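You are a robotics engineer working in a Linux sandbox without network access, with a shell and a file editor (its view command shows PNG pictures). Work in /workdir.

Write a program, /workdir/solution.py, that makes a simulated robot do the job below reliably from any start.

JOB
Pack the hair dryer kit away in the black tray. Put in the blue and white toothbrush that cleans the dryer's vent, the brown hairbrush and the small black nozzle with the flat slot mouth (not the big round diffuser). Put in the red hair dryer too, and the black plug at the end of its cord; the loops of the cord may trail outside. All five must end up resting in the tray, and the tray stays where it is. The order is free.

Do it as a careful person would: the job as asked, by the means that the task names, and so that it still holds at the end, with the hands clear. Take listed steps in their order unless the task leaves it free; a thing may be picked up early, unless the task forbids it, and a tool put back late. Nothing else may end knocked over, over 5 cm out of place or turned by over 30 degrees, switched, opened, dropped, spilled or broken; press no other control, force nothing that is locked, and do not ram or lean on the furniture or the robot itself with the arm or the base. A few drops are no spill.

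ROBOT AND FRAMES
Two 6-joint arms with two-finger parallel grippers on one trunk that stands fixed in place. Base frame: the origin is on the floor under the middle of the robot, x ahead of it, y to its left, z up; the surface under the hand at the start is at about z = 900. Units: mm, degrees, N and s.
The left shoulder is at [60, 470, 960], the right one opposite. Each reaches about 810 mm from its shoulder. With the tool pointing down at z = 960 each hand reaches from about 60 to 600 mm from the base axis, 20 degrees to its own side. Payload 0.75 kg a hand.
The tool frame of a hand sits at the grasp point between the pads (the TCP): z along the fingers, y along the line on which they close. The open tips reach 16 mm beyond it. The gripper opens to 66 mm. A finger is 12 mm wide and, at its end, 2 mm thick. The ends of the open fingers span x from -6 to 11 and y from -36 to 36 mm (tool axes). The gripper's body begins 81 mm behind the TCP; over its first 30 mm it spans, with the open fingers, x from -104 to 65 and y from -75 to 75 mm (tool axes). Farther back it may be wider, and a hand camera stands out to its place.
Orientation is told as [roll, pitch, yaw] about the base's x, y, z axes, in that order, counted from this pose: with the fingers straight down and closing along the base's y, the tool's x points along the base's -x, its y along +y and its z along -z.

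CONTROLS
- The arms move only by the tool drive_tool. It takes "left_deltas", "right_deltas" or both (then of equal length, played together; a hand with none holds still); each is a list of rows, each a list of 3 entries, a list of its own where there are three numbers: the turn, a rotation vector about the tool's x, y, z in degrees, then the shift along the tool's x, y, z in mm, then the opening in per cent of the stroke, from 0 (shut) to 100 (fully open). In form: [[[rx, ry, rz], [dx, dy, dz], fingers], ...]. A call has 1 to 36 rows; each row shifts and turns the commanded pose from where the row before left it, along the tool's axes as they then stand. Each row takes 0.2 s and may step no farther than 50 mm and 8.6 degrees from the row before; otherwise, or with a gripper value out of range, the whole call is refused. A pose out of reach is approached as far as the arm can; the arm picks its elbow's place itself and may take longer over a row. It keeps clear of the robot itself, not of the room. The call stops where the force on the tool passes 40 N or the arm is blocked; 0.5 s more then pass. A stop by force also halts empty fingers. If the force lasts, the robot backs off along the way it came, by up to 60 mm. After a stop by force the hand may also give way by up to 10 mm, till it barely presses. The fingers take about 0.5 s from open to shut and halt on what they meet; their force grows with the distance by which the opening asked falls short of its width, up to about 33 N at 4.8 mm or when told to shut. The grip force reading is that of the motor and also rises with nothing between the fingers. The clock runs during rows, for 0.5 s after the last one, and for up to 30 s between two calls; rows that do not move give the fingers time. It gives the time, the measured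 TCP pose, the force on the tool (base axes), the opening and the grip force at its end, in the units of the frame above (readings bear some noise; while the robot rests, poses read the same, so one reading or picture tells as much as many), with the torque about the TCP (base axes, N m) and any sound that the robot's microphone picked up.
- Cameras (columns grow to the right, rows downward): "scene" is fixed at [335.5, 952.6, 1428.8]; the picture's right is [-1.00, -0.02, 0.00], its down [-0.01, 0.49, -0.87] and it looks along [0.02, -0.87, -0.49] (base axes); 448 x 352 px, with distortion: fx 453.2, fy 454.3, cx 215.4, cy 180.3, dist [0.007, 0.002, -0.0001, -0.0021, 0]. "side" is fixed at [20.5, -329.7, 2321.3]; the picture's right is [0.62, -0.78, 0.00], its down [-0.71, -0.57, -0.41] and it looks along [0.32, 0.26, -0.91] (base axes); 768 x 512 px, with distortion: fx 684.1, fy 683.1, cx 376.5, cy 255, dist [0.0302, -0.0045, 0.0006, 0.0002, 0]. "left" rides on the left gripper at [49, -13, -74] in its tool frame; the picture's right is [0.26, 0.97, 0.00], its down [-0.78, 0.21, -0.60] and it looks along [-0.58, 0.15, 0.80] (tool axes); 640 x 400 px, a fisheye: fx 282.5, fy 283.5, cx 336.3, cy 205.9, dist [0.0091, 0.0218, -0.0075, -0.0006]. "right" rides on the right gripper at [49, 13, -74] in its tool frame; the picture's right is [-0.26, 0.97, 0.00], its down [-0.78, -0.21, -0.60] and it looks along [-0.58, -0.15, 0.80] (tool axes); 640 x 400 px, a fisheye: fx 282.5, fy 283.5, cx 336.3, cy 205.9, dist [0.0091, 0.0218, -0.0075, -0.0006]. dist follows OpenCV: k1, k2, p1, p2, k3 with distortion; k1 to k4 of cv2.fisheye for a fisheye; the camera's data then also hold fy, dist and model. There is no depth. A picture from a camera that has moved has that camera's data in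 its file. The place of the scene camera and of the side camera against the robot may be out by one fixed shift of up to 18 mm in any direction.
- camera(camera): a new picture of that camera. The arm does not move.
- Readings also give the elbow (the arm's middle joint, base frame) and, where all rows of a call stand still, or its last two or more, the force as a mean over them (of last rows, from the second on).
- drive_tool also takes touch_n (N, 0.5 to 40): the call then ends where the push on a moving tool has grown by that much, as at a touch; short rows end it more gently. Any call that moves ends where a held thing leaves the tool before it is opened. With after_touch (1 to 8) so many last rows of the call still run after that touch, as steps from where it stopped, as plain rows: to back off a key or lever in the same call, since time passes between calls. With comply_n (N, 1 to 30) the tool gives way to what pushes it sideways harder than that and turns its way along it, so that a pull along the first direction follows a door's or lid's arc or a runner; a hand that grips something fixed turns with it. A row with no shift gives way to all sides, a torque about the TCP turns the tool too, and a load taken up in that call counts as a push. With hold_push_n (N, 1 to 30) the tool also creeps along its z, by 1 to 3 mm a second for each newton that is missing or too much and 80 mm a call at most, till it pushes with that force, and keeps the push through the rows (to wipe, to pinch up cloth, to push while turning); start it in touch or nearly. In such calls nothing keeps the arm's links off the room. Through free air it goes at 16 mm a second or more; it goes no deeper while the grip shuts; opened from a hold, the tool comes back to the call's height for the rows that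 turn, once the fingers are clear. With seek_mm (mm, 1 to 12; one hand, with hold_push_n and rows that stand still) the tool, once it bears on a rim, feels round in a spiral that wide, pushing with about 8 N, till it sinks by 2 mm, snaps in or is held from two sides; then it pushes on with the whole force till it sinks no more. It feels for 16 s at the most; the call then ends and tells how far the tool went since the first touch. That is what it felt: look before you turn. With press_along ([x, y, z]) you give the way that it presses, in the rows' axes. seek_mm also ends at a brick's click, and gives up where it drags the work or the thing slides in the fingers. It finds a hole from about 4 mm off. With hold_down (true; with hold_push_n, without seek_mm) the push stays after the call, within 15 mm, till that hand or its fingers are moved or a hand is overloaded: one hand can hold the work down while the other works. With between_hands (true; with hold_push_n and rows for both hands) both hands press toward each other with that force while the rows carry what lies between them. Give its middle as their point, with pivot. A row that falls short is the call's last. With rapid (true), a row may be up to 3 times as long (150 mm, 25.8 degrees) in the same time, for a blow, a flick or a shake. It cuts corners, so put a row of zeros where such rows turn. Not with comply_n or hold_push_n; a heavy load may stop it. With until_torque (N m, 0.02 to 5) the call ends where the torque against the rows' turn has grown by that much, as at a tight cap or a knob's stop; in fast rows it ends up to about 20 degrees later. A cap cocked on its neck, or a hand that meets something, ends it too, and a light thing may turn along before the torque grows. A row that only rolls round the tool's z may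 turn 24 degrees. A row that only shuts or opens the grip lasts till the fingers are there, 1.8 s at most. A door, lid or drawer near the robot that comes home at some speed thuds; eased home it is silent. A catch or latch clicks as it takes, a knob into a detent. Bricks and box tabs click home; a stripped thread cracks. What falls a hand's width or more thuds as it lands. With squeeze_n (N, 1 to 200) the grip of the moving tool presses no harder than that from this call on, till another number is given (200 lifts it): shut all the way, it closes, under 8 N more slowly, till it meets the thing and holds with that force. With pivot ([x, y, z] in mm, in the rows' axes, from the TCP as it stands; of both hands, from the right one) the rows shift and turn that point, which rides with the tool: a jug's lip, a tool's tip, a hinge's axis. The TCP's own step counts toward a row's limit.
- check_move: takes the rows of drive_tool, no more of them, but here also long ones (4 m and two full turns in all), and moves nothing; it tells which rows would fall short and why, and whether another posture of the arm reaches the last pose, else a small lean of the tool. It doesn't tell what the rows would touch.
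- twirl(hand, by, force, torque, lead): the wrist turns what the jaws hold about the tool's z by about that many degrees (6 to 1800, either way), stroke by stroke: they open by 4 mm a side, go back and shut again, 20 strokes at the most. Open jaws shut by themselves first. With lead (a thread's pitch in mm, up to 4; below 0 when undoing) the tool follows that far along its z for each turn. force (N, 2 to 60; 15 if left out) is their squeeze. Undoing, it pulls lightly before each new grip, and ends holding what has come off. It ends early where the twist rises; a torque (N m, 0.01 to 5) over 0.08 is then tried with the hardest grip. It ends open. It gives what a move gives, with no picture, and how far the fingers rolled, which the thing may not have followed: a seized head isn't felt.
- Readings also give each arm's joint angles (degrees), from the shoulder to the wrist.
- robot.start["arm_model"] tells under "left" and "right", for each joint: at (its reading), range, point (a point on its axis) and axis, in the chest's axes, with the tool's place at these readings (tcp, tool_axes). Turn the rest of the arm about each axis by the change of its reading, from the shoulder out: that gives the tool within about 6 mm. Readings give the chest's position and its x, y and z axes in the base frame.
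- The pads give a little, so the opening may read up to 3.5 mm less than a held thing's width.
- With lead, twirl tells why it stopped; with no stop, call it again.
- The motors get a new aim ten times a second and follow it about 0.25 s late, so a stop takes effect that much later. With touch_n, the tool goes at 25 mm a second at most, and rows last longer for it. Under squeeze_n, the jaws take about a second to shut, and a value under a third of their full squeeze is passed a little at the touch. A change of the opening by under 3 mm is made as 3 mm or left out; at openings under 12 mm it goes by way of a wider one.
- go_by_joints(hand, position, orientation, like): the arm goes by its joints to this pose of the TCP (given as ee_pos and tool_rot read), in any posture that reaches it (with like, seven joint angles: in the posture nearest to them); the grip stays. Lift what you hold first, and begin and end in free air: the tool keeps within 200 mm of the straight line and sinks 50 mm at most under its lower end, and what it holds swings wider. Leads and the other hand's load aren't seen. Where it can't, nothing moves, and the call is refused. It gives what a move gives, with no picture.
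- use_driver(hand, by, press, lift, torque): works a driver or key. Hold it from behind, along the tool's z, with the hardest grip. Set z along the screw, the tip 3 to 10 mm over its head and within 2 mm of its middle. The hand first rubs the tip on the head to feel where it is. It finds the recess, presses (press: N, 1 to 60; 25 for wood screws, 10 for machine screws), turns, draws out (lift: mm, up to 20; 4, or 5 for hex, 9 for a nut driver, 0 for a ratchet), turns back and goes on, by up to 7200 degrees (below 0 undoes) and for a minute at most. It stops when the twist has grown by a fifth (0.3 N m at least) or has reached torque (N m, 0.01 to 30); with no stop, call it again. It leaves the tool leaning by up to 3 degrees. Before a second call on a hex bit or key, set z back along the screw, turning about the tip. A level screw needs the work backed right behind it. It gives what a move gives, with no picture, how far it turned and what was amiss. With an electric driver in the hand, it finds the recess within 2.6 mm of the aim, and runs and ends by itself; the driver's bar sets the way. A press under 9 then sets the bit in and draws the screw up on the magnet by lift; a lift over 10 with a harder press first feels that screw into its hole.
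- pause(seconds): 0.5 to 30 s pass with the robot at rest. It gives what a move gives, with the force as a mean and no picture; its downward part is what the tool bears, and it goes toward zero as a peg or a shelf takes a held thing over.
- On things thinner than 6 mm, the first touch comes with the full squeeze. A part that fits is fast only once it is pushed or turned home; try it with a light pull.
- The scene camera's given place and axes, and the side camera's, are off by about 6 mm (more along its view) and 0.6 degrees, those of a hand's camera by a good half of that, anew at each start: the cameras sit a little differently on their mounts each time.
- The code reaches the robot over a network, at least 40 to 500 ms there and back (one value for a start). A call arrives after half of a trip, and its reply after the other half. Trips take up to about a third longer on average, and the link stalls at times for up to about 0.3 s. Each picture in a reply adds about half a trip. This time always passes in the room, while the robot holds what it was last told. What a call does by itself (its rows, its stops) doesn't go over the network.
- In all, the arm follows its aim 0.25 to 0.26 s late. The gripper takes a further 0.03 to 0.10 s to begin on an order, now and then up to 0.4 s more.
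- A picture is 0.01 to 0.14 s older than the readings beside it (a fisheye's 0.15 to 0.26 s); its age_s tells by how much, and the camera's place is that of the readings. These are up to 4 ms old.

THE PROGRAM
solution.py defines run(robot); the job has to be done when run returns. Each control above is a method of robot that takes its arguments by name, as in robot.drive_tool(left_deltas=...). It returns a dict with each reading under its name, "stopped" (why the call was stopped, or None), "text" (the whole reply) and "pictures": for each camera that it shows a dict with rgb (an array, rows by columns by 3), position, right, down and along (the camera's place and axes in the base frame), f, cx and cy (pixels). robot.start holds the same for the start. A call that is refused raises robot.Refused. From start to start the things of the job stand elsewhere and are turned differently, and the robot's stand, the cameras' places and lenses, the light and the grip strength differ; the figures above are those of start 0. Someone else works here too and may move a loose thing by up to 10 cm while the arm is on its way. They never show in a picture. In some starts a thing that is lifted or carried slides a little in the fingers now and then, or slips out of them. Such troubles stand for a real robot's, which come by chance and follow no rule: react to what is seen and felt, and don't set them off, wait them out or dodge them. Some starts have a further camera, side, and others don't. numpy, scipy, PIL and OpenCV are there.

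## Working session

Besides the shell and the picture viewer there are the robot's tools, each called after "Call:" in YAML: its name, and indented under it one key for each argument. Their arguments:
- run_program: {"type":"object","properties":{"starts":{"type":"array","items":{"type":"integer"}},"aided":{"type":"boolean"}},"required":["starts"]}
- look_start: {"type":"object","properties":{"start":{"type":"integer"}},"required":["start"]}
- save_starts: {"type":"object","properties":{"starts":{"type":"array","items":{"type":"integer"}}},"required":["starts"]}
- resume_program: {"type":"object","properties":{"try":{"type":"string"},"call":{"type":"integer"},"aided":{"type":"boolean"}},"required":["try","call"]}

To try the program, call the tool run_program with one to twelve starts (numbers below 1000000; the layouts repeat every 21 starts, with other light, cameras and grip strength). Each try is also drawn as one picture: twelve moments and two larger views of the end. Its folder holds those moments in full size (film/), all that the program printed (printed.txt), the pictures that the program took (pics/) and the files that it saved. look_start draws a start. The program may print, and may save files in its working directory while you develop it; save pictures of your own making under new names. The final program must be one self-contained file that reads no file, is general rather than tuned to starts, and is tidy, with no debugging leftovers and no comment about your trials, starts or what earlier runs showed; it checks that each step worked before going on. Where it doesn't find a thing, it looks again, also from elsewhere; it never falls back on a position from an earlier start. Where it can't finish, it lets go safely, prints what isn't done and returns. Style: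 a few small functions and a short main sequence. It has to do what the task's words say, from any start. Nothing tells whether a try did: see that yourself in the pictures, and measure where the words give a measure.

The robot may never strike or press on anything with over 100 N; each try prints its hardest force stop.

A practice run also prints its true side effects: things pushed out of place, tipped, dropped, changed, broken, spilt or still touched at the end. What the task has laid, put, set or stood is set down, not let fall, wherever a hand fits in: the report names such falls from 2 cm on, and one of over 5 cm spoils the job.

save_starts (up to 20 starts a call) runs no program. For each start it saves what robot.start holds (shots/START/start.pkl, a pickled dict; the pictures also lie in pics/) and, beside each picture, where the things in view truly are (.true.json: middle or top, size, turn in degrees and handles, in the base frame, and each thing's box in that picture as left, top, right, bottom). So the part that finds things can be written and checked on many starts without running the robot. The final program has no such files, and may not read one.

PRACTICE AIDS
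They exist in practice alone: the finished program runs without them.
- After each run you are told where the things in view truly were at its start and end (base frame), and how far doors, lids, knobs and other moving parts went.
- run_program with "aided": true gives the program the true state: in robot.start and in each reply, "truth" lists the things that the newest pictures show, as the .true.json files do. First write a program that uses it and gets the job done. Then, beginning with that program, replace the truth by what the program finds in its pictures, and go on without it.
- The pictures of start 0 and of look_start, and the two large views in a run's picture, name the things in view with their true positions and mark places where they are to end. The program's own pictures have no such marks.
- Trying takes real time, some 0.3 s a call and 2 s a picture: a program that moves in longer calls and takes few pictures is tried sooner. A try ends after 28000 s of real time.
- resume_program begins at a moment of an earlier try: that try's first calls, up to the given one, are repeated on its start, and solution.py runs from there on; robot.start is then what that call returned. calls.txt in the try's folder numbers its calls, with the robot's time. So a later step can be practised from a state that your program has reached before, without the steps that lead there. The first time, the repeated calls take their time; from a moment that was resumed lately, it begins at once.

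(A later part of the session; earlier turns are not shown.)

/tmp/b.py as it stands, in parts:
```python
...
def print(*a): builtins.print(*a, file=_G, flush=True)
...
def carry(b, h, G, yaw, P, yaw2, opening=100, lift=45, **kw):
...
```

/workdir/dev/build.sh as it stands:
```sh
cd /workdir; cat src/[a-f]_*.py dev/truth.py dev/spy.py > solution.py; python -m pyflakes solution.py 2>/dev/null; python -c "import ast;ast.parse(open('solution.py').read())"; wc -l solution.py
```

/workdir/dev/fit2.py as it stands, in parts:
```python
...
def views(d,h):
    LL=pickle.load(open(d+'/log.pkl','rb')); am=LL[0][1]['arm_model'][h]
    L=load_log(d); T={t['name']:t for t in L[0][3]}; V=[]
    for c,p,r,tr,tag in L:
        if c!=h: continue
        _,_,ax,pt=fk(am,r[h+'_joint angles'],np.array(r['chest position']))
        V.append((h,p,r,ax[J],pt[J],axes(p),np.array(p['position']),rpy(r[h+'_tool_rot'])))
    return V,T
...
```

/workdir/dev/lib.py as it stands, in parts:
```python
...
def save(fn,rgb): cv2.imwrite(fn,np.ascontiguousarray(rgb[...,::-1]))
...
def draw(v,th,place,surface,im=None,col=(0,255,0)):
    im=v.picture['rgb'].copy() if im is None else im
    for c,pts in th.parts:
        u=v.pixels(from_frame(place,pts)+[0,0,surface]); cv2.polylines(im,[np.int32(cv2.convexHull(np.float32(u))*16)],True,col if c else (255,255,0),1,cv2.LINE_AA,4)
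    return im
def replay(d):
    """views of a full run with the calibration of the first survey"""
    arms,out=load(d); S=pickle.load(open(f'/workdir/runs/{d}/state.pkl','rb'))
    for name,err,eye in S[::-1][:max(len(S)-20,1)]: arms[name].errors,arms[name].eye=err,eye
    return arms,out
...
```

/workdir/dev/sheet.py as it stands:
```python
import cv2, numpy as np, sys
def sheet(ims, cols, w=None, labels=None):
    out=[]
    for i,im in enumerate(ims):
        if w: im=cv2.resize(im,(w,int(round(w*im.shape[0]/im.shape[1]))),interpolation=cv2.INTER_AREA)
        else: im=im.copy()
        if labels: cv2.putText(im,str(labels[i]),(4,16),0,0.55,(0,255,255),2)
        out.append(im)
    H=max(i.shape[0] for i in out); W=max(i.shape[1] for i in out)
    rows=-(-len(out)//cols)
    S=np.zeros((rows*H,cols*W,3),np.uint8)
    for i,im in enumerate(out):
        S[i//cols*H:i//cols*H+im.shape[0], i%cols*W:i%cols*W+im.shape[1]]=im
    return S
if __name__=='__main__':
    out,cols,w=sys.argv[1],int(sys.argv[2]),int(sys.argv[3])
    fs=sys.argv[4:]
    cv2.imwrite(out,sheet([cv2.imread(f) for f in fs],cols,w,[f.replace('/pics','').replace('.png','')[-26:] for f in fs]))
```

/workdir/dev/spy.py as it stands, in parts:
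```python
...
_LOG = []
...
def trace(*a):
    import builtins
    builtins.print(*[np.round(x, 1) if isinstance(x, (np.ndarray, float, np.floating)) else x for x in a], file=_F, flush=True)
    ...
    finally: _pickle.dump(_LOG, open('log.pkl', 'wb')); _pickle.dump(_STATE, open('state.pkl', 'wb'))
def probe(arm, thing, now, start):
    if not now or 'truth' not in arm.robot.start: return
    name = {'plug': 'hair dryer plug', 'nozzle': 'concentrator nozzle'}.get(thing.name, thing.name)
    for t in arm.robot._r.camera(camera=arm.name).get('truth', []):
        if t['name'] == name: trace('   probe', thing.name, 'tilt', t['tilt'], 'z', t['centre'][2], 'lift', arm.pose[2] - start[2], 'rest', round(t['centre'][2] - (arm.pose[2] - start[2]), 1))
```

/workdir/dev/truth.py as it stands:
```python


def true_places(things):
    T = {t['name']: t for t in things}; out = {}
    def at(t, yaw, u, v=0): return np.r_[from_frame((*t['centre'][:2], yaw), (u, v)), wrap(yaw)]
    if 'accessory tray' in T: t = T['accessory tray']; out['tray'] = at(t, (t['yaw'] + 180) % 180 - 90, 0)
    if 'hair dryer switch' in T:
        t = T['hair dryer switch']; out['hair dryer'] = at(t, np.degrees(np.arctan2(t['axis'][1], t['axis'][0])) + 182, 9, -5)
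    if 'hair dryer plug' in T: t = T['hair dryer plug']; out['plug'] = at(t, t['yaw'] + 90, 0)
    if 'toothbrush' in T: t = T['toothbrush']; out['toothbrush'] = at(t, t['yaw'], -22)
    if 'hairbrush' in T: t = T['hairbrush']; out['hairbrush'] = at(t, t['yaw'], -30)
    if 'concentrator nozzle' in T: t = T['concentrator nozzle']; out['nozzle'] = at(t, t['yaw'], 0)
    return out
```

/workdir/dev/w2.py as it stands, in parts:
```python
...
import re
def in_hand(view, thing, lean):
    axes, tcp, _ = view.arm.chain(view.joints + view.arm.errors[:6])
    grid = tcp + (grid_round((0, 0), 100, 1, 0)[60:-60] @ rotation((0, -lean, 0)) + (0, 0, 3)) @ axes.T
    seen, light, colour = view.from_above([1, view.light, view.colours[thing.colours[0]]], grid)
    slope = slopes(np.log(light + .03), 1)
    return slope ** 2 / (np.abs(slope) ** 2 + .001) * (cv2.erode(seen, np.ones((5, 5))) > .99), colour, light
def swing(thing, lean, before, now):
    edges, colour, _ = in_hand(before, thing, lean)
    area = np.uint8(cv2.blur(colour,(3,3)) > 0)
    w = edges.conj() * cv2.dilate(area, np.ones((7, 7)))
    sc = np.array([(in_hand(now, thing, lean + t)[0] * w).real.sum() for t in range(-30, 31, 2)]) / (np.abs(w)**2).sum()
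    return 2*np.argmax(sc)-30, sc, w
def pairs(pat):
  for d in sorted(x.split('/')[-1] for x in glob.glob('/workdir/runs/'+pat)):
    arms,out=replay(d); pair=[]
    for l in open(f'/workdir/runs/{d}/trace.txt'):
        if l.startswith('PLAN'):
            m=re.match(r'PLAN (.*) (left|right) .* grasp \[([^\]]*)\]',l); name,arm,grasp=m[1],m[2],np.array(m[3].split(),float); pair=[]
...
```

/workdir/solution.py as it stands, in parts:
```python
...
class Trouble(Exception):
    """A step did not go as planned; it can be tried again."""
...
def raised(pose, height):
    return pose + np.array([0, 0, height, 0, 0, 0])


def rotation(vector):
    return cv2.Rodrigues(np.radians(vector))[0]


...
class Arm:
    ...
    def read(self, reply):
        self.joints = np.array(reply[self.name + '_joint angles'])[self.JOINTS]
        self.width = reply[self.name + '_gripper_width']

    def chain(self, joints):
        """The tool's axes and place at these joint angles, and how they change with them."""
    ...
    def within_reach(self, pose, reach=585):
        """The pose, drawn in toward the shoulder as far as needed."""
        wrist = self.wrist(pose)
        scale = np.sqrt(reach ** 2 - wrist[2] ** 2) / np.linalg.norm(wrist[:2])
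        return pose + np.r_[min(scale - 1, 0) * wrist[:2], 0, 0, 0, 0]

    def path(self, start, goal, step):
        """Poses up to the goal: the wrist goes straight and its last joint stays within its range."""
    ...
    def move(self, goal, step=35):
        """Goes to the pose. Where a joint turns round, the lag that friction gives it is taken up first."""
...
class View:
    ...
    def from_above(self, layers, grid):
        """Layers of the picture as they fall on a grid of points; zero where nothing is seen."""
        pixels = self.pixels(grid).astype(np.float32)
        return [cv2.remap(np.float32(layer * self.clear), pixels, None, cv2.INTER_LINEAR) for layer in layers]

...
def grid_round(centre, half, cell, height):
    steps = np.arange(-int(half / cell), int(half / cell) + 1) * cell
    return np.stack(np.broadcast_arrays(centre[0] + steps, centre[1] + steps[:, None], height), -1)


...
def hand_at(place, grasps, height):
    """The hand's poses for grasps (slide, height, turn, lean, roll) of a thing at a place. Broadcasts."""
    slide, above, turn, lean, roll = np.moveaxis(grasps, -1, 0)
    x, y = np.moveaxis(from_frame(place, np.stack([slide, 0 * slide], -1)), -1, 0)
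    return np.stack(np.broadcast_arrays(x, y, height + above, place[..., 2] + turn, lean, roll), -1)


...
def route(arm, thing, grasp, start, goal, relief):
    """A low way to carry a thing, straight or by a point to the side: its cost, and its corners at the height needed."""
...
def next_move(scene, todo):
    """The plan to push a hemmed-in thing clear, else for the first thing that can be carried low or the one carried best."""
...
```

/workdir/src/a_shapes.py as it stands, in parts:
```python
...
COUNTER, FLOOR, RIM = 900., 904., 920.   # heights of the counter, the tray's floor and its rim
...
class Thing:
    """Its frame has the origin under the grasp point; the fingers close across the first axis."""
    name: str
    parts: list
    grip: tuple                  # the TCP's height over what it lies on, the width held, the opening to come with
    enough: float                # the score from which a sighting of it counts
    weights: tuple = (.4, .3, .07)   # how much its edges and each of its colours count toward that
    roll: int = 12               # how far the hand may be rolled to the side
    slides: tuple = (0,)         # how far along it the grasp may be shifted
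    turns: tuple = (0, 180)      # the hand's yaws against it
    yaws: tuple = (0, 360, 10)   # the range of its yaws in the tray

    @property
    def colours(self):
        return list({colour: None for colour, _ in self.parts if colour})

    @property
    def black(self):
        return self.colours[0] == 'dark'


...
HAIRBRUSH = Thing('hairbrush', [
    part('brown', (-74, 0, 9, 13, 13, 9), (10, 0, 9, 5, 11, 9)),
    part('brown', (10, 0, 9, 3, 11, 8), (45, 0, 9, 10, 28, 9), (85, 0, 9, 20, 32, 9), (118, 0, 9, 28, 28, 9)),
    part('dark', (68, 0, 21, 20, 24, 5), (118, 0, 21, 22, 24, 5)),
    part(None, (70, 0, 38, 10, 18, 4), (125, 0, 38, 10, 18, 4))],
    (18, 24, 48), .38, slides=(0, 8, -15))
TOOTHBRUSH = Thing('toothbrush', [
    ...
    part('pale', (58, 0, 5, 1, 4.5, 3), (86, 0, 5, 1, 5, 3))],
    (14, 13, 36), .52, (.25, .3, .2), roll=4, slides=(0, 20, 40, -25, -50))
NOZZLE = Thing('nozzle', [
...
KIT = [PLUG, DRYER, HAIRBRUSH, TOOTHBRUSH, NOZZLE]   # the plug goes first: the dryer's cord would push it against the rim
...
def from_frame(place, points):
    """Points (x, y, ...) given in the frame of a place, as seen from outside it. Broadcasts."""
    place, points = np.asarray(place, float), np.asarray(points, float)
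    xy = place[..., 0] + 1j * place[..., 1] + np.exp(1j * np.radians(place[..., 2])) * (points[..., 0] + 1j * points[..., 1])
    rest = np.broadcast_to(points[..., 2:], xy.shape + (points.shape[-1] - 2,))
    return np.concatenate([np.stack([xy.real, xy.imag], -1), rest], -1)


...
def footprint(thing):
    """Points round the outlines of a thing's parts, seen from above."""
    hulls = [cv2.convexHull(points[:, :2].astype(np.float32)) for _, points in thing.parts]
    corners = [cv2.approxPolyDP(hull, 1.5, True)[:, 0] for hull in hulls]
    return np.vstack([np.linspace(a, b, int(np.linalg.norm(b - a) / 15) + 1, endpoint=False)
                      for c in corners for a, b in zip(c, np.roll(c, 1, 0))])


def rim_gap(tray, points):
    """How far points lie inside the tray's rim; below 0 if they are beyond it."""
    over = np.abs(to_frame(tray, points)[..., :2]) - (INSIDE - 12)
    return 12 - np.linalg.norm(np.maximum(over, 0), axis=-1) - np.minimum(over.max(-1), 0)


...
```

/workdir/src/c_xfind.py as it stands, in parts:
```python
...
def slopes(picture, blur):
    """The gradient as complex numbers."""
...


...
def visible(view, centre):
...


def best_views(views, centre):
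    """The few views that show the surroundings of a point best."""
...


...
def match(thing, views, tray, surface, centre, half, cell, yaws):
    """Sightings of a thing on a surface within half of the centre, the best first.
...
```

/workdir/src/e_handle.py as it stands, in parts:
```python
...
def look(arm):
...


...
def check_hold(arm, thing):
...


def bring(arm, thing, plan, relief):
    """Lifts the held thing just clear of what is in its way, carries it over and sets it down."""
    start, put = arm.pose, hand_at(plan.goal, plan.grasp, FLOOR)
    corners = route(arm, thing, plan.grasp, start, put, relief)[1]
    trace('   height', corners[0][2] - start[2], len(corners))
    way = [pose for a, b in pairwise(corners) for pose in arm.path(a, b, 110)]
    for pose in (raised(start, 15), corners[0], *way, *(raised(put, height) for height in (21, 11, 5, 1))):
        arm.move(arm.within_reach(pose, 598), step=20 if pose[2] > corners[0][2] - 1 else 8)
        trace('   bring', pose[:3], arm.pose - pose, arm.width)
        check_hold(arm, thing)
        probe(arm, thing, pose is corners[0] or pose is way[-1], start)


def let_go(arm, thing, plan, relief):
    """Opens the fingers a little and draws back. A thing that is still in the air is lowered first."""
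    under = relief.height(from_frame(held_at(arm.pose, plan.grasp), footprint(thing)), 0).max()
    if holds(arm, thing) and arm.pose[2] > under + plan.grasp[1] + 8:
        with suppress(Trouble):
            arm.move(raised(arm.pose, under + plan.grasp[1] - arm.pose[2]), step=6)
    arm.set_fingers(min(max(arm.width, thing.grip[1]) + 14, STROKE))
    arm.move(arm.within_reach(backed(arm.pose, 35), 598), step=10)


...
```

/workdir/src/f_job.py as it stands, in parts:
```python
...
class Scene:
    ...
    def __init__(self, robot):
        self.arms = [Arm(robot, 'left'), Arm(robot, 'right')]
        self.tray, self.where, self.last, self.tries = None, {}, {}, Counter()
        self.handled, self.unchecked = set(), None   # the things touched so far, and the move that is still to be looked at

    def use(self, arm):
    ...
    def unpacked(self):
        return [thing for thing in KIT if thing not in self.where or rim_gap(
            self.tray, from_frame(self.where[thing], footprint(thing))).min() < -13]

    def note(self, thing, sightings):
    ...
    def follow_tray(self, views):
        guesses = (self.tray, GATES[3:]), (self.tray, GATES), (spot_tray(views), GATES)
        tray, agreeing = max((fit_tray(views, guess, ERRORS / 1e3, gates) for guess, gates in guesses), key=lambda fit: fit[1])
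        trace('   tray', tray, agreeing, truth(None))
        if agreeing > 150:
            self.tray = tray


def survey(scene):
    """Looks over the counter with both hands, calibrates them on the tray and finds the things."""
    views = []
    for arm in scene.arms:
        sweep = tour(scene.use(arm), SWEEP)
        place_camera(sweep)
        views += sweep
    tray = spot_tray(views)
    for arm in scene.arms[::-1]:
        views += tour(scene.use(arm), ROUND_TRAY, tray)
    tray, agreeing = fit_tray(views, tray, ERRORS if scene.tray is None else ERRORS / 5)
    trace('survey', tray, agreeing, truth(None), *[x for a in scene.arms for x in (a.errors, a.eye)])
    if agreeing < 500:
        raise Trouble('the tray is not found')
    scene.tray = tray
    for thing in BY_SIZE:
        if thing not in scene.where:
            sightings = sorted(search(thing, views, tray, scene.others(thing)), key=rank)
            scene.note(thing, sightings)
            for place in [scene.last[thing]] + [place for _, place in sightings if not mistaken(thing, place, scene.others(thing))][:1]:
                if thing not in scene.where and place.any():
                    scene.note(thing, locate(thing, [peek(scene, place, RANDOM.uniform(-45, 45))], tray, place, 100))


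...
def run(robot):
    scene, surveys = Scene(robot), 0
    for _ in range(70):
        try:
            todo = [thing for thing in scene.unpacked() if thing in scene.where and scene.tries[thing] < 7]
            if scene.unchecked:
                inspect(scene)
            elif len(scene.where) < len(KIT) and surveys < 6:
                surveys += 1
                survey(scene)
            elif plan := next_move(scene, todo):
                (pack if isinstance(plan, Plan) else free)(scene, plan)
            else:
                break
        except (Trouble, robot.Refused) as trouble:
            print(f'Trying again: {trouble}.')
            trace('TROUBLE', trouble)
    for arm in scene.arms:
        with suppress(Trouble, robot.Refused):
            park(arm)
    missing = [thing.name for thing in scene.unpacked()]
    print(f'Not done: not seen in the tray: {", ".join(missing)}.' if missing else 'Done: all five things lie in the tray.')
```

```bash
cd /workdir; cp -r src dev/src_v7; python - <<'EOF'
import re
def sub(f,a,b):
    s=open(f).read(); assert s.count(a)==1,(f,a,s.count(a)); open(f,'w').write(s.replace(a,b))
f='src/f_job.py'
sub(f,"""        self.handled, self.unchecked = set(), None   # the things touched so far, and the move that is still to be looked at
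""","""        self.handled, self.packed = set(), set()   # the things touched so far, and those seen in the tray
        self.unchecked = None                      # the move that is still to be looked at
""")
sub(f,"""        return [thing for thing in KIT if thing not in self.where or rim_gap(
            self.tray, from_frame(self.where[thing], footprint(thing))).min() < -13]
""","""        \"\"\"The things not seen within the rim. One that has been seen there is given the benefit of the doubt.\"\"\"
        self.packed = {thing for thing, place in self.where.items() if rim_gap(
            self.tray, from_frame(place, footprint(thing))).min() > (-22 if thing in self.packed else -13)}
        return [thing for thing in KIT if thing not in self.packed]
""")
sub(f,"""        if agreeing > 150:
            self.tray = tray
""","""        if agreeing < 500:
            self.last, self.where, self.unchecked = self.last | self.where, {}, None
            raise Trouble('the tray is not where it was')
        self.tray = tray
""")
sub(f,"""            todo = [thing for thing in scene.unpacked() if thing in scene.where and scene.tries[thing] < 7]
""","")
sub(f,"next_move(scene, todo)","next_move(scene, [thing for thing in scene.unpacked() if thing in scene.where and scene.tries[thing] < 7])")
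f='src/c_xfind.py'
open(f,'a').write('''

def in_hand(view, thing, lean):
    """The edges and a held thing's colour on the plane through the pads that is level if the hand has that lean."""
    axes, tcp, _ = view.arm.chain(view.joints + view.arm.errors[:6])
    grid = tcp + (grid_round((0, 0), 100, 1, 0)[60:-60] @ rotation((0, -lean, 0)) + (0, 0, 3)) @ axes.T
    seen, light, colour = view.from_above([1, view.light, view.colours[thing.colours[0]]], grid)
    slope = slopes(np.log(light + .03), 1)
    return slope ** 2 / (np.abs(slope) ** 2 + .001) * (cv2.erode(seen, np.ones((5, 5))) > .99), colour


def swing(thing, lean, before, now):
    """By how much a held thing has swung about the pads between two views."""
    edges, colour = in_hand(before, thing, lean)
    weights = edges.conj() * cv2.dilate(np.uint8(cv2.blur(colour, (3, 3)) > 0), np.ones((7, 7)))
    return max(range(-30, 31, 2), key=lambda angle: (in_hand(now, thing, lean + angle)[0] * weights).real.sum())
''')
f='src/e_handle.py'
s=open(f).read()
a=s.index('def bring('); b=s.index('def let_go(')
s=s[:a]+'''def carry(arm, thing, pose, step):
    arm.move(arm.within_reach(pose, 598), step)
    trace('   bring', pose[:3], arm.pose - pose, arm.width)
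    check_hold(arm, thing)


def bring(arm, thing, plan, relief):
    """Lifts the held thing just clear of what is in its way, carries it over and sets it down.

    A long thing is watched on the way: if one end sinks, it is lifted by as much more."""
    start, put = arm.pose, hand_at(plan.goal, plan.grasp, FLOOR)
    corners = route(arm, thing, plan.grasp, start, put, relief)[1]
    length, sag = np.abs(footprint(thing)[:, 0] - plan.grasp[0]).max(), 0
    taken = look(arm) if thing.swings else None
    trace('   height', corners[0][2] - start[2], len(corners))
    carry(arm, thing, raised(start, 15), 8)
    for pose in [corners[0]] + [pose for a, b in pairwise(corners) for pose in arm.path(a, b, 45 if taken else 110)]:
        carry(arm, thing, raised(pose, sag), 20)
        if taken and (sunk := length * np.sin(np.radians(abs(swing(thing, plan.grasp[3], taken, look(arm))))) - 5) > sag + 6:
            sag = sunk
            carry(arm, thing, raised(pose, sag), 20)
    for height in 21, 11, 5, 1:
        carry(arm, thing, raised(put, height), 8)


'''+s[b:]
open(f,'w').write(s)
f='src/a_shapes.py'
sub(f,"""    yaws: tuple = (0, 360, 10)   # the range of its yaws in the tray
""","""    yaws: tuple = (0, 360, 10)   # the range of its yaws in the tray
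    swings: bool = False         # whether it is long and smooth enough to swing between the pads
""")
sub(f,"slides=(0, 8, -15))","slides=(0, 8, -15), swings=True)")
sub(f,"slides=(0, 20, 40, -25, -50))","slides=(0, 20, 40, -25, -50), swings=True)")
s=open('dev/spy.py').read()
s=s[:s.index('def probe(')]+'''_swing = swing
_WEAK = {'rng': np.random.default_rng(), 'on': False}
def swing(thing, lean, before, now):
    angle = _swing(thing, lean, before, now)
    rep = _LOG[-1][-1]; arm = now.arm
    t = [t for t in rep.get('truth', []) if t['name'] == thing.name]
    trace('   swing', thing.name, angle, 'lean', lean, 'view', len(_STATE) - 1, *(('true', t[0]['tilt'], 'z', t[0]['centre'][2], 'tcp', arm.pose[2]) if t else ()))
    if _WEAK['on'] and t and not hasattr(before, 'weakened') and _WEAK['rng'].random() < .4:
        before.weakened = True; rows = {arm.name + '_deltas': [[[0, 0, 0], [0, 0, 0], 0]] * 2}
        a = arm.robot.drive_tool(**rows, squeeze_n=4 if thing is HAIRBRUSH else 1); b = arm.robot.drive_tool(**rows, squeeze_n=200)
        trace('   weakened', a[arm.name + '_grasp_force'], b[arm.name + '_grasp_force'], a['stopped'], b['stopped'])
    return angle
'''
open('dev/spy.py','w').write(s)
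EOF
bash dev/build.sh; echo "_WEAK['on'] = True" >> solution.py
```

```text
1124 solution.py
```

Call:
run_program:
  starts: [169,174,188]
  aided: true

```text
start 169: the program ran to its end; ended at 761 s after 356 calls; force stops 0; side effects: none; picture: runs/021_start169/film.png
truly, at the start (base frame, mm): toothbrush middle [546.0, 265.0, 908.0], turned -16.0 degrees; accessory tray middle [470.0, 80.0, 910.0], turned -90.0 degrees; hairbrush middle [470.0, 493.0, 920.0], turned -36.0 degrees; concentrator nozzle middle [364.0, 280.0, 928.0], turned 154.0 degrees; hair dryer plug middle [376.0, -90.0, 909.0], turned 92.0 degrees; hair dryer middle [600.0, -386.0, 921.0], turned 130.0 degrees; hair dryer cord middle [440.0, -266.0, 905.0]
truly, at the end (base frame, mm): toothbrush middle [399.0, 156.0, 912.0], turned -10.0 degrees; accessory tray middle [470.0, 80.0, 910.0], turned -90.0 degrees; hairbrush middle [513.0, 160.0, 924.0], turned -11.0 degrees; concentrator nozzle middle [350.0, 80.0, 932.0], turned 158.0 degrees; hair dryer plug middle [343.0, 4.0, 912.0], turned 95.0 degrees; hair dryer middle [510.0, 21.0, 930.0], turned -115.0 degrees; outlet switch middle [646.0, 645.0, 1017.0], turned to -12.0 degrees (shut -12.0, open 12.0); hair dryer cord middle [400.0, -199.0, 909.0]
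truly, parts that move: hair dryer switch slides from 0 (shut) to 22 (open) mm: 0 at the start, 0 to 0 on the way, 0 at the end; outlet switch turns from -12 (shut) to 12 (open) degrees: -12 at the start, -12 to -12 on the way, -12 at the end; fan wheel turns from 0 (shut) to 360 (open) degrees: 0 at the start, 0 to 0 on the way, -0 at the end
Trying again: the toothbrush is not where it was.
Done: all five things lie in the tray.

start 174: the program ran to its end; ended at 766 s after 449 calls; force stops 0; side effects: none; picture: runs/021_start174/film.png
truly, at the start (base frame, mm): toothbrush middle [585.0, 340.0, 908.0], turned -16.0 degrees; accessory tray middle [520.0, 130.0, 910.0], turned -90.0 degrees; hairbrush middle [432.0, 483.0, 920.0], turned 150.0 degrees; concentrator nozzle middle [372.0, 344.0, 928.0], turned 4.0 degrees; hair dryer plug middle [426.0, -40.0, 909.0], turned 92.0 degrees; hair dryer middle [650.0, -336.0, 921.0], turned 130.0 degrees; hair dryer cord middle [491.0, -216.0, 905.0]; outlet switch middle [696.0, 695.0, 1017.0], turned to -12.0 degrees (shut -12.0, open 12.0)
truly, at the end (base frame, mm): toothbrush middle [418.0, 137.0, 912.0], turned 50.0 degrees; accessory tray middle [520.0, 130.0, 910.0], turned -90.0 degrees; hairbrush middle [579.0, 213.0, 924.0], turned -10.0 degrees; concentrator nozzle middle [402.0, 200.0, 932.0], turned -1.0 degrees; hair dryer plug middle [398.0, 59.0, 913.0], turned 90.0 degrees; hair dryer middle [525.0, 92.0, 930.0], turned -110.0 degrees; outlet switch middle [696.0, 695.0, 1017.0], turned to -12.0 degrees (shut -12.0, open 12.0)
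truly, parts that move: outlet switch turns from -12 (shut) to 12 (open) degrees: -12 at the start, -12 to -12 on the way, -12 at the end; hair dryer switch slides from 0 (shut) to 22 (open) mm: 0 at the start, 0 to 0 on the way, 0 at the end; fan wheel turns from 0 (shut) to 360 (open) degrees: -1.9 at the start, -2 to -1.4 on the way, -1.6 at the end
Trying again: the hairbrush is not where it was.
Done: all five things lie in the tray.

start 188: the program ran to its end; ended at 807 s after 532 calls; force stops 0; side effects: none; picture: runs/021_start188/film.png
truly, at the start (base frame, mm): toothbrush middle [540.0, 321.0, 908.0], turned 161.0 degrees; accessory tray middle [448.0, 129.0, 910.0], turned -91.0 degrees; hairbrush middle [464.0, 475.0, 920.0], turned -39.0 degrees; concentrator nozzle middle [294.0, 344.0, 928.0], turned -60.0 degrees; hair dryer plug middle [376.0, -40.0, 909.0], turned 92.0 degrees; hair dryer middle [600.0, -336.0, 921.0], turned 130.0 degrees; hair dryer cord middle [441.0, -216.0, 905.0]; hair dryer switch middle [620.0, -301.0, 942.0], slid to 0.0 (shut 0.0, open 22.0)
truly, at the end (base frame, mm): toothbrush middle [329.0, 159.0, 912.0], turned 70.0 degrees; accessory tray middle [448.0, 129.0, 910.0], turned -91.0 degrees; hairbrush middle [501.0, 214.0, 924.0], turned -11.0 degrees; concentrator nozzle middle [365.0, 100.0, 932.0], turned -1.0 degrees; hair dryer plug middle [322.0, 33.0, 912.0], turned 98.0 degrees; hair dryer middle [471.0, 78.0, 930.0], turned -112.0 degrees; outlet switch middle [646.0, 695.0, 1017.0], turned to -12.0 degrees (shut -12.0, open 12.0); hair dryer cord middle [386.0, -159.0, 909.0]; fan wheel middle [450.0, 140.0, 943.0], turned to 1.7 degrees (shut 0.0, open 360.0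)
truly, parts that move: hair dryer switch slides from 0 (shut) to 22 (open) mm: 0 at the start, 0 to 0 on the way, 0 at the end; outlet switch turns from -12 (shut) to 12 (open) degrees: -12 at the start, -12 to -12 on the way, -12 at the end; fan wheel turns from 0 (shut) to 360 (open) degrees: -0.3 at the start, -0.3 to 1.7 on the way, 1.7 at the end
Done: all five things lie in the tray.
```

```bash
cd /workdir; for s in 169 174 188; do echo == $s; grep "PLAN.*brush\|swing\|weak\|TROUBLE" runs/021_start$s/trace.txt | cut -c1-130; done
```

```text
== 169
PLAN hairbrush left 13.0 grasp [ 0.  20.7  0.   5.  -4. ] goal [483.8 174.9 350.4] [ 10.   90.  350.4]
   swing hairbrush 0 lean 5.0 view 39 true 3 z 956.0 tcp 956.7
   swing hairbrush 0 lean 5.0 view 40 true 3 z 957.0 tcp 957.0
   swing hairbrush 6 lean 5.0 view 41 true 5 z 953.0 tcp 955.6
   weakened 5.8 31.0 None None
   swing hairbrush 16 lean 5.0 view 42 true 15 z 958.0 tcp 968.8
   swing hairbrush 16 lean 5.0 view 43 true 14 z 983.0 tcp 993.2
   swing hairbrush 16 lean 5.0 view 44 true 15 z 981.0 tcp 991.8
   swing hairbrush 16 lean 5.0 view 45 true 15 z 981.0 tcp 991.0
   swing hairbrush 16 lean 5.0 view 46 true 16 z 980.0 tcp 990.0
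   swing hairbrush 16 lean 5.0 view 47 true 14 z 982.0 tcp 991.6
   swing hairbrush 16 lean 5.0 view 48 true 15 z 980.0 tcp 989.9
   swing hairbrush 16 lean 5.0 view 49 true 15 z 982.0 tcp 990.6
   swing hairbrush 18 lean 5.0 view 50 true 15 z 982.0 tcp 991.6
   swing hairbrush 18 lean 5.0 view 51 true 15 z 982.0 tcp 990.4
PLAN toothbrush left 14.4 grasp [ 0. 14.  0.  0.  0.] goal [372.8 154.1 351. ] [-100.   70.  351.]
TROUBLE the toothbrush is not where it was
PLAN toothbrush left 16.3 grasp [ 0.  14.5  0.  -5.   0. ] goal [372.7 164.1 351. ] [-100.   80.  351.]
   swing toothbrush -2 lean -5.0 view 63 true 3 z 948.0 tcp 954.9
   swing toothbrush -2 lean -5.0 view 64 true 3 z 948.0 tcp 954.7
   weakened 3.8 33.0 None None
   swing toothbrush -2 lean -5.0 view 65 true 4 z 951.0 tcp 957.8
   swing toothbrush -2 lean -5.0 view 66 true 3 z 947.0 tcp 953.2
   swing toothbrush 0 lean -5.0 view 67 true 3 z 945.0 tcp 952.6
   swing toothbrush 2 lean -5.0 view 68 true 3 z 947.0 tcp 953.4
   swing toothbrush 4 lean -5.0 view 69 true 3 z 949.0 tcp 955.6
   swing toothbrush 8 lean -5.0 view 70 true 6 z 945.0 tcp 954.3
== 174
PLAN hairbrush left 14.5 grasp [ 8.  22.1  0.  15.  -4. ] goal [539.7 220.5 349.9] [ 20.   90.  349.9]
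   swing hairbrush 0 lean 15.0 view 47 true 4 z 957.0 tcp 958.1
   swing hairbrush 0 lean 15.0 view 48 true 4 z 958.0 tcp 958.1
   swing hairbrush 0 lean 15.0 view 49 true 4 z 956.0 tcp 956.7
   swing hairbrush 0 lean 15.0 view 50 true 3 z 956.0 tcp 956.4
   swing hairbrush 0 lean 15.0 view 51 true 3 z 956.0 tcp 956.8
   swing hairbrush 0 lean 15.0 view 52 true 3 z 956.0 tcp 957.0
   swing hairbrush 0 lean 15.0 view 53 true 3 z 955.0 tcp 955.4
   swing hairbrush 0 lean 15.0 view 54 true 4 z 955.0 tcp 955.8
   weakened 5.1 28.2 None None
   swing hairbrush 16 lean 15.0 view 55 true 15 z 947.0 tcp 957.9
   swing hairbrush 18 lean 15.0 view 56 true 16 z 980.0 tcp 991.2
   swing hairbrush 18 lean 15.0 view 57 true 16 z 981.0 tcp 991.8
   swing hairbrush 18 lean 15.0 view 58 true 16 z 979.0 tcp 990.2
   swing hairbrush 18 lean 15.0 view 59 true 16 z 978.0 tcp 988.6
   swing hairbrush 18 lean 15.0 view 60 true 16 z 978.0 tcp 989.3
   swing hairbrush 18 lean 15.0 view 61 true 16 z 979.0 tcp 990.1
   swing hairbrush 18 lean 15.0 view 62 true 16 z 978.0 tcp 989.6
   swing hairbrush 18 lean 15.0 view 63 true 16 z 978.0 tcp 989.1
   swing hairbrush 18 lean 15.0 view 64 true 16 z 979.0 tcp 990.4
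   swing hairbrush 18 lean 15.0 view 65 true 16 z 977.0 tcp 988.7
   swing hairbrush 18 lean 15.0 view 66 true 16 z 979.0 tcp 990.7
   swing hairbrush 20 lean 15.0 view 67 true 17 z 977.0 tcp 988.8
   swing hairbrush 20 lean 15.0 view 68 true 16 z 988.0 tcp 1000.2
   swing hairbrush 20 lean 15.0 view 69 true 17 z 987.0 tcp 998.8
   swing hairbrush 20 lean 15.0 view 70 true 17 z 987.0 tcp 999.8
   swing hairbrush 20 lean 15.0 view 71 true 17 z 986.0 tcp 998.0
PLAN hairbrush left 37.3 grasp [-15.   20.6   0.  -10.   -4. ] goal [520.2 220.7 350. ] [  0.  90. 350.]
TROUBLE the hairbrush is not where it was
PLAN toothbrush left 12.5 grasp [ 0. 14.  0.  0.  0.] goal [400.2 120.8  50. ] [-120.  -10.   50.]
   swing toothbrush -2 lean 0.0 view 82 true 6 z 946.0 tcp 951.7
   swing toothbrush 0 lean 0.0 view 83 true 6 z 948.0 tcp 953.2
   weakened 3.3 31.1 None None
   swing toothbrush 0 lean 0.0 view 84 true 5 z 947.0 tcp 952.8
   swing toothbrush -2 lean 0.0 view 85 true 6 z 948.0 tcp 952.9
   swing toothbrush 0 lean 0.0 view 86 true 6 z 949.0 tcp 953.9
   swing toothbrush 0 lean 0.0 view 87 true 6 z 948.0 tcp 954.5
   swing toothbrush 2 lean 0.0 view 88 true 5 z 947.0 tcp 952.4
   swing toothbrush 2 lean 0.0 view 89 true 6 z 949.0 tcp 954.1
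   swing toothbrush 4 lean 0.0 view 90 true 5 z 948.0 tcp 953.1
   swing toothbrush 2 lean 0.0 view 91 true 6 z 954.0 tcp 959.1
   swing toothbrush 2 lean 0.0 view 92 true 5 z 946.0 tcp 951.8
   swing toothbrush 4 lean 0.0 view 93 true 5 z 947.0 tcp 952.5
   swing toothbrush 4 lean 0.0 view 94 true 6 z 948.0 tcp 953.2
   swing toothbrush 4 lean 0.0 view 95 true 5 z 948.0 tcp 953.7
   swing toothbrush 4 lean 0.0 view 96 true 5 z 947.0 tcp 953.5
   swing toothbrush 4 lean 0.0 view 97 true 6 z 947.0 tcp 951.9
== 188
PLAN hairbrush left 11.9 grasp [  0.  18. 180.   0.   0.] goal [468.4 222.1 349.8] [ 20.   90.  349.8]
   swing hairbrush 0 lean 0.0 view 47 true 3 z 957.0 tcp 954.4
   swing hairbrush 0 lean 0.0 view 48 true 3 z 958.0 tcp 955.1
   swing hairbrush 0 lean 0.0 view 49 true 3 z 955.0 tcp 952.6
   weakened 5.2 30.4 None None
   swing hairbrush -16 lean 0.0 view 50 true 15 z 947.0 tcp 953.8
   swing hairbrush -18 lean 0.0 view 51 true 15 z 982.0 tcp 989.0
   swing hairbrush 6 lean 0.0 view 52 true 15 z 983.0 tcp 990.3
   swing hairbrush 4 lean 0.0 view 53 true 15 z 983.0 tcp 989.5
   swing hairbrush -18 lean 0.0 view 54 true 15 z 982.0 tcp 988.8
   swing hairbrush -18 lean 0.0 view 55 true 15 z 981.0 tcp 988.1
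   swing hairbrush -18 lean 0.0 view 56 true 16 z 980.0 tcp 986.6
   swing hairbrush -18 lean 0.0 view 57 true 16 z 981.0 tcp 988.6
   swing hairbrush -16 lean 0.0 view 58 true 16 z 981.0 tcp 989.2
   swing hairbrush -16 lean 0.0 view 59 true 16 z 981.0 tcp 988.7
   swing hairbrush -16 lean 0.0 view 60 true 16 z 981.0 tcp 988.5
   swing hairbrush -16 lean 0.0 view 61 true 16 z 981.0 tcp 989.0
   swing hairbrush -16 lean 0.0 view 62 true 16 z 980.0 tcp 987.5
   swing hairbrush -16 lean 0.0 view 63 true 16 z 981.0 tcp 988.3
   swing hairbrush -16 lean 0.0 view 64 true 16 z 981.0 tcp 989.4
   swing hairbrush -18 lean 0.0 view 65 true 15 z 980.0 tcp 986.9
   swing hairbrush -18 lean 0.0 view 66 true 16 z 981.0 tcp 989.5
   swing hairbrush -18 lean 0.0 view 67 true 15 z 976.0 tcp 983.1
   swing hairbrush -18 lean 0.0 view 68 true 17 z 983.0 tcp 990.3
   swing hairbrush -18 lean 0.0 view 69 true 16 z 984.0 tcp 991.9
   swing hairbrush -16 lean 0.0 view 70 true 16 z 978.0 tcp 986.2
   swing hairbrush -6 lean 0.0 view 71 true 16 z 982.0 tcp 989.9
   swing hairbrush -4 lean 0.0 view 72 true 16 z 982.0 tcp 989.9
   swing hairbrush 2 lean 0.0 view 73 true 16 z 981.0 tcp 988.3
   swing hairbrush -18 lean 0.0 view 74 true 16 z 980.0 tcp 988.1
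   swing hairbrush -18 lean 0.0 view 75 true 16 z 980.0 tcp 987.8
   swing hairbrush -18 lean 0.0 view 76 true 16 z 981.0 tcp 988.1
   swing hairbrush -18 lean 0.0 view 77 true 16 z 981.0 tcp 988.6
   swing hairbrush -18 lean 0.0 view 78 true 16 z 982.0 tcp 989.1
   swing hairbrush -18 lean 0.0 view 79 true 16 z 981.0 tcp 988.5
   swing hairbrush -16 lean 0.0 view 80 true 16 z 981.0 tcp 988.7
   swing hairbrush -20 lean 0.0 view 81 true 16 z 980.0 tcp 987.4
   swing hairbrush -18 lean 0.0 view 82 true 16 z 993.0 tcp 1001.4
   swing hairbrush -18 lean 0.0 view 83 true 16 z 991.0 tcp 998.9
   swing hairbrush -18 lean 0.0 view 84 true 16 z 990.0 tcp 997.9
   swing hairbrush -18 lean 0.0 view 85 true 16 z 989.0 tcp 997.2
   swing hairbrush -16 lean 0.0 view 86 true 16 z 990.0 tcp 998.8
   swing hairbrush -16 lean 0.0 view 87 true 16 z 990.0 tcp 998.5
   swing hairbrush -16 lean 0.0 view 88 true 16 z 990.0 tcp 997.8
   swing hairbrush 10 lean 0.0 view 89 true 16 z 989.0 tcp 997.6
   swing hairbrush 6 lean 0.0 view 90 true 16 z 990.0 tcp 997.1
   swing hairbrush 6 lean 0.0 view 91 true 16 z 989.0 tcp 997.6
PLAN toothbrush left 3.8 grasp [  0.   14.9 180.    5.    0. ] goal [317.9 132.5  69.8] [-130.     0.    69.8]
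   swing toothbrush 0 lean 5.0 view 101 true 2 z 947.0 tcp 953.7
   weakened 3.3 31.9 None None
   swing toothbrush -2 lean 5.0 view 102 true 2 z 947.0 tcp 954.4
   swing toothbrush -2 lean 5.0 view 103 true 2 z 947.0 tcp 955.3
   swing toothbrush 0 lean 5.0 view 104 true 3 z 946.0 tcp 955.1
   swing toothbrush 0 lean 5.0 view 105 true 2 z 946.0 tcp 954.6
   swing toothbrush 0 lean 5.0 view 106 true 2 z 945.0 tcp 954.4
   swing toothbrush 0 lean 5.0 view 107 true 2 z 946.0 tcp 955.3
   swing toothbrush 0 lean 5.0 view 108 true 3 z 947.0 tcp 956.2
   swing toothbrush 0 lean 5.0 view 109 true 2 z 944.0 tcp 953.1
   swing toothbrush 0 lean 5.0 view 110 true 2 z 946.0 tcp 954.6
   swing toothbrush 0 lean 5.0 view 111 true 2 z 944.0 tcp 953.7
   swing toothbrush 0 lean 5.0 view 112 true 2 z 945.0 tcp 954.2
   swing toothbrush 0 lean 5.0 view 113 true 2 z 945.0 tcp 954.0
   swing toothbrush 0 lean 5.0 view 114 true 2 z 945.0 tcp 953.9
   swing toothbrush 0 lean 5.0 view 115 true 2 z 945.0 tcp 954.4
   swing toothbrush 0 lean 5.0 view 116 true 2 z 944.0 tcp 953.5
   swing toothbrush 0 lean 5.0 view 117 true 1 z 945.0 tcp 954.2
   swing toothbrush 0 lean 5.0 view 118 true 1 z 944.0 tcp 954.0
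   swing toothbrush 0 lean 5.0 view 119 true 1 z 945.0 tcp 953.9
```

```bash
cd /workdir; for s in 169 174 188; do echo == $s; grep -v "swing\|take" runs/021_start$s/trace.txt | awk '/PLAN hairbrush/{p=1} /PLAN toothbrush/{p=0} p' | grep -v look | tail -n 19 | cut -c1-170; done; cat dev/r3.py
```

```text
== 169
   bring [487.4 432.4 965.9] [0.2 1.  2.2 0.  0.1 0.2] 24.0
   bring [487.4 432.4 990.8] [-1.4 -0.4 -3.9 -0.3 -0.4 -0.1] 24.0
   bring [487.1 403.7 990.8] [1.2 0.2 1.3 0.2 0.2 0.3] 24.0
   bring [486.8 374.9 990.8] [-0.7  0.8  0.5 -0.3 -0.2  0. ] 24.0
   bring [486.4 346.3 990.8] [ 1.1  0.4 -0.4  0.2  0.1 -0.1] 24.0
   bring [486.  317.6 990.8] [-2.2  0.6 -0.5  0.1 -0.5 -0.2] 24.0
   bring [485.6 289.  990.8] [ 1.3 -0.6  0.2 -0.2  0.6  0. ] 24.0
   bring [485.2 260.4 990.8] [-1.9  2.2 -1.5  0.5 -0.3  0.2] 24.0
   bring [484.8 231.9 990.8] [-0.2  0.9 -0.5 -0.1 -0.2 -0.1] 24.0
   bring [484.3 203.4 990.8] [0.4 0.9 0.9 0.  0.2 0.3] 24.0
   bring [483.8 174.9 990.8] [-0.1 -0.1  0.3 -0.2  0.  -0.1] 24.0
   bring [483.8 174.9 944.6] [   0.1   -1.5    2.8 -360.2    0.5   -0.1] 24.0
   bring [483.8 174.9 934.6] [   0.6    1.    -3.  -360.1   -0.3   -0.1] 24.0
   bring [483.8 174.9 928.6] [   0.6   -0.1    1.1 -359.8   -0.    -0.2] 24.0
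   bring [483.8 174.9 924.6] [   0.5    0.6    0.6 -359.8    0.1    0.1] 24.0
   tray [474.   85.7   1. ] 933 TRUE [470.  80.   0.]
   note hair dryer [487.  33.  58.] TRUE [480.  32.  56.] | 0.34 [487.  33.  58.] 0.31 [484.  36.  57.] 0.19 [581. -38.  30.]
   note hairbrush [480. 173. -10.] TRUE [484. 166. -11.] | 0.78 [379. 211. -12.] 0.74 [480. 173. -10.] 0.74 [480. 173.  -9.]
   note plug [ 350.    8. -174.] TRUE [ 343.    4. -175.] | 0.47 [ 350.    8. -174.] 0.47 [ 350.    8. -174.] 0.22 [443. -26.  50.]
== 174
   bring [549.6 303.4 989.7] [ 0.3  0.4 -1.5 -0.  -0.  -0.2] 23.1
   bring [551.1 289.4 989.7] [ 0.2  0.8  1.  -0.1  0.3  0.1] 23.1
   bring [551.8 275.2 989.7] [-0.8 -0.7 -1.5  0.  -0.1  0.2] 23.1
   bring [551.8 275.2 998.8] [-0.5  0.1 -1.4  0.  -0.3  0.3] 23.1
   bring [551.8 261.  998.8] [ 1.2  0.7  0.7  0.1  0.1 -0.4] 23.1
   bring [551.1 246.9 998.8] [-0.6 -0.  -0.5 -0.1  0.1  0.3] 23.1
   bring [549.7 232.9 998.8] [-0.9  0.7  0.9  0.3 -0.4 -0.1] 23.1
   bring [547.6 219.1 998.8] [ 0.5 -0.8 -0.4 -0.1  0.1  0.1] 23.1
   bring [547.6 219.1 945.6] [  -0.3   -1.3    1.9 -360.7    0.4   -0.1] 23.1
   bring [547.6 219.1 935.6] [  -0.4   -0.9   -0.2 -360.1    0.    -0. ] 23.1
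   bring [547.6 219.1 929.6] [   0.4    1.5    0.  -359.6    0.1    0. ] 23.1
   bring [547.6 219.1 925.6] [   0.5    1.8   -0.2 -359.8   -0.2    0.3] 23.1
   tray [520.2 130.7  -0. ] 931 TRUE [520. 130.   0.]
   note hair dryer [495.  96.  62.] TRUE [495.  99.  62.] | 0.55 [495.  96.  62.] 0.55 [495.  96.  62.] 0.28 [ 590.  178. -126.]
   note hairbrush [433. 256. -10.] TRUE [549. 218. -10.] | 0.87 [433. 256. -10.] 0.74 [542. 220. -10.] 0.73 [543. 220. -10.]
   note plug [399.  59. 178.] TRUE [398.  59. 177.] | 0.48 [399.  59. 178.] 0.46 [399.  59. 178.] 0.30 [345.  66. -12.]
PLAN hairbrush left 37.3 grasp [-15.   20.6   0.  -10.   -4. ] goal [520.2 220.7 350. ] [  0.  90. 350.]
   note hairbrush [540. 220. -10.] TRUE [549. 218. -10.] | 0.82 [540. 220. -10.] 0.46 [506. 224. 172.] 0.29 [439. 249.  -6.]
TROUBLE the hairbrush is not where it was
== 188
   bring [472.1 272.3 998.1] [-0.8 -1.1 -2.9 -0.2  0.1 -0. ] 23.2
   bring [471.8 267.2 998.1] [1.5 1.2 3.3 0.4 0.1 0.4] 23.2
   bring [471.4 262.2 998.1] [ 0.2 -0.2  0.8 -0.1 -0.1 -0.1] 23.2
   bring [471.  257.2 998.1] [ 0.2  1.4 -0.3  0.1 -0.1 -0. ] 23.2
   bring [470.6 252.2 998.1] [-0.5  0.6 -1.4  0.2 -0.1 -0. ] 23.0
   bring [470.3 247.2 998.1] [ 0.6  0.2  0.1  0.   0.2 -0.2] 23.0
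   bring [469.9 242.2 998.1] [ 0.7  0.1 -0.2  0.1 -0.2  0.1] 23.0
   bring [469.5 237.2 998.1] [-1.   1.3 -0.8  0.2  0.2 -0.2] 23.0
   bring [469.2 232.2 998.1] [-0.2  0.3 -1.1  0.1  0.1 -0. ] 23.0
   bring [468.8 227.1 998.1] [ -0.4  -0.7  -0.2 360.3  -0.1  -0. ] 23.0
   bring [468.4 222.1 998.1] [ -0.    0.5   0.  359.9   0.1  -0.1] 23.0
   bring [468.4 222.1 942.2] [   0.3   -0.7    1.8 -360.5   -0.4    0.1] 23.0
   bring [468.4 222.1 932.2] [   0.3   -0.5    1.2 -359.7   -0.1    0.2] 23.0
   bring [468.4 222.1 926.2] [  -0.8    1.1   -0.4 -359.6    0.2    0. ] 23.0
   bring [468.4 222.1 922.2] [  -0.4    0.7   -0.6 -360.2   -0.    -0.1] 23.0
   tray [447.9 131.9  -0.2] 869 TRUE [448. 129.  -1.]
   note hair dryer [443.  86.  60.] TRUE [440.  87.  59.] | 0.48 [443.  86.  60.] 0.48 [443.  86.  60.] 0.28 [ 527.  178. -120.]
   note hairbrush [466. 223. -10.] TRUE [472. 220. -11.] | 0.64 [466. 223. -10.] 0.64 [465. 224. -10.] 0.52 [363. 258. -10.]
   note plug [ 324.   33. -172.] TRUE [ 322.   33. -172.] | 0.49 [ 324.   33. -172.] 0.47 [ 324.   34. -172.] 0.28 [ 428.   76. -130.]
from lib import *
ims=[];lab=[]
for spec in sys.argv[1:]:
    d,ids=spec.split(':'); arms,out=replay(d)
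    for i in map(int,ids.split(',')):
        ims.append(np.uint8(255*(out[i][0].picture['rgb']/255.)**.7)); lab.append(f'{d[4:]} {i}')
save('/workdir/v/a.png',sheet(ims,3,500,lab))
```

```bash
cd /workdir/dev; grep -n "look\|note hairbrush\|tray" ../runs/021_start174/trace.txt | sed -n '/look 7[1-9]/p' | cut -c1-120; cat > w3.py <<'EOF'
from lib import *
arms,out=replay('021_start174'); views=[v for v,_ in out[72:77]]; tray=np.array([520.2,130.7,0]); exp=np.array([539.7,220.5,-10.])
bv=best_views(views,exp); print([views.index(v) for v in bv])
bad=np.array([433.,256,-10])
print([visible(v,exp) for v in views],[visible(v,bad) for v in views])
for v in bv: print(match(HAIRBRUSH,[v],tray,COUNTER,bad,2,1,[-10])[0], match(HAIRBRUSH,[v],tray,FLOOR,exp,2,1,[-10])[0])
ims=[draw(v,HAIRBRUSH,bad,COUNTER,np.uint8(255*(v.picture['rgb']/255.)**.7)) for v in views]
save('/workdir/v/a.png',sheet(ims,3,600,list(map(str,range(5)))))
EOF
OMP_NUM_THREADS=1 python w3.py
```

```text
186:   look 71 call 288 left [548.2 218.3 998.  -10.2  15.   -3.9]
192:   look 72 call 298 left [ 524.7  231.2 1030.1   -9.8   15.1   -4.1]
193:   look 73 call 301 left [ 348.   151.7 1110.    -9.8   20.4    0.2]
194:   look 74 call 304 left [ 452.4  178.5 1089.7  -75.2   12.2   -0.4]
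195:   look 75 call 307 left [ 438.4  211.8 1077.4 -130.    -0.2    9.4]
196:   look 76 call 310 left [ 478.   261.9 1091.5  -30.1   25.2   -0.1]
200:   look 77 call 313 left [ 388.3   73.5 1028.   -50.3   10.1    0.7]
203:   look 78 call 316 left [ 436.5  261.8 1023.7  -10.   -10.2   -4.7]
207:   look 79 call 319 left [ 561.5  346.7 1021.2  -16.    -0.1   -0.3]
[0, 2, 4]
[np.float32(1.0), np.float32(0.8116248), np.float32(0.9847535), np.float32(0.69550174), np.float32(1.0)] [np.float32(0.0060553635), np.float32(1.0), np.float32(0.036007784), np.float32(0.8450476), np.float32(0.0)]
Sighting(score=np.float64(0.2677265703678131), place=array([431., 257., -10.])) Sighting(score=np.float64(0.7232800126075745), place=array([541.7, 220.5, -10. ]))
Sighting(score=np.float64(0.28798750042915344), place=array([435., 256., -10.])) Sighting(score=np.float64(0.7511129379272461), place=array([541.7, 219.5, -10. ]))
Sighting(score=np.float64(0.3256387710571289), place=array([431., 256., -10.])) Sighting(score=np.float64(0.743906557559967), place=array([541.7, 220.5, -10. ]))
```

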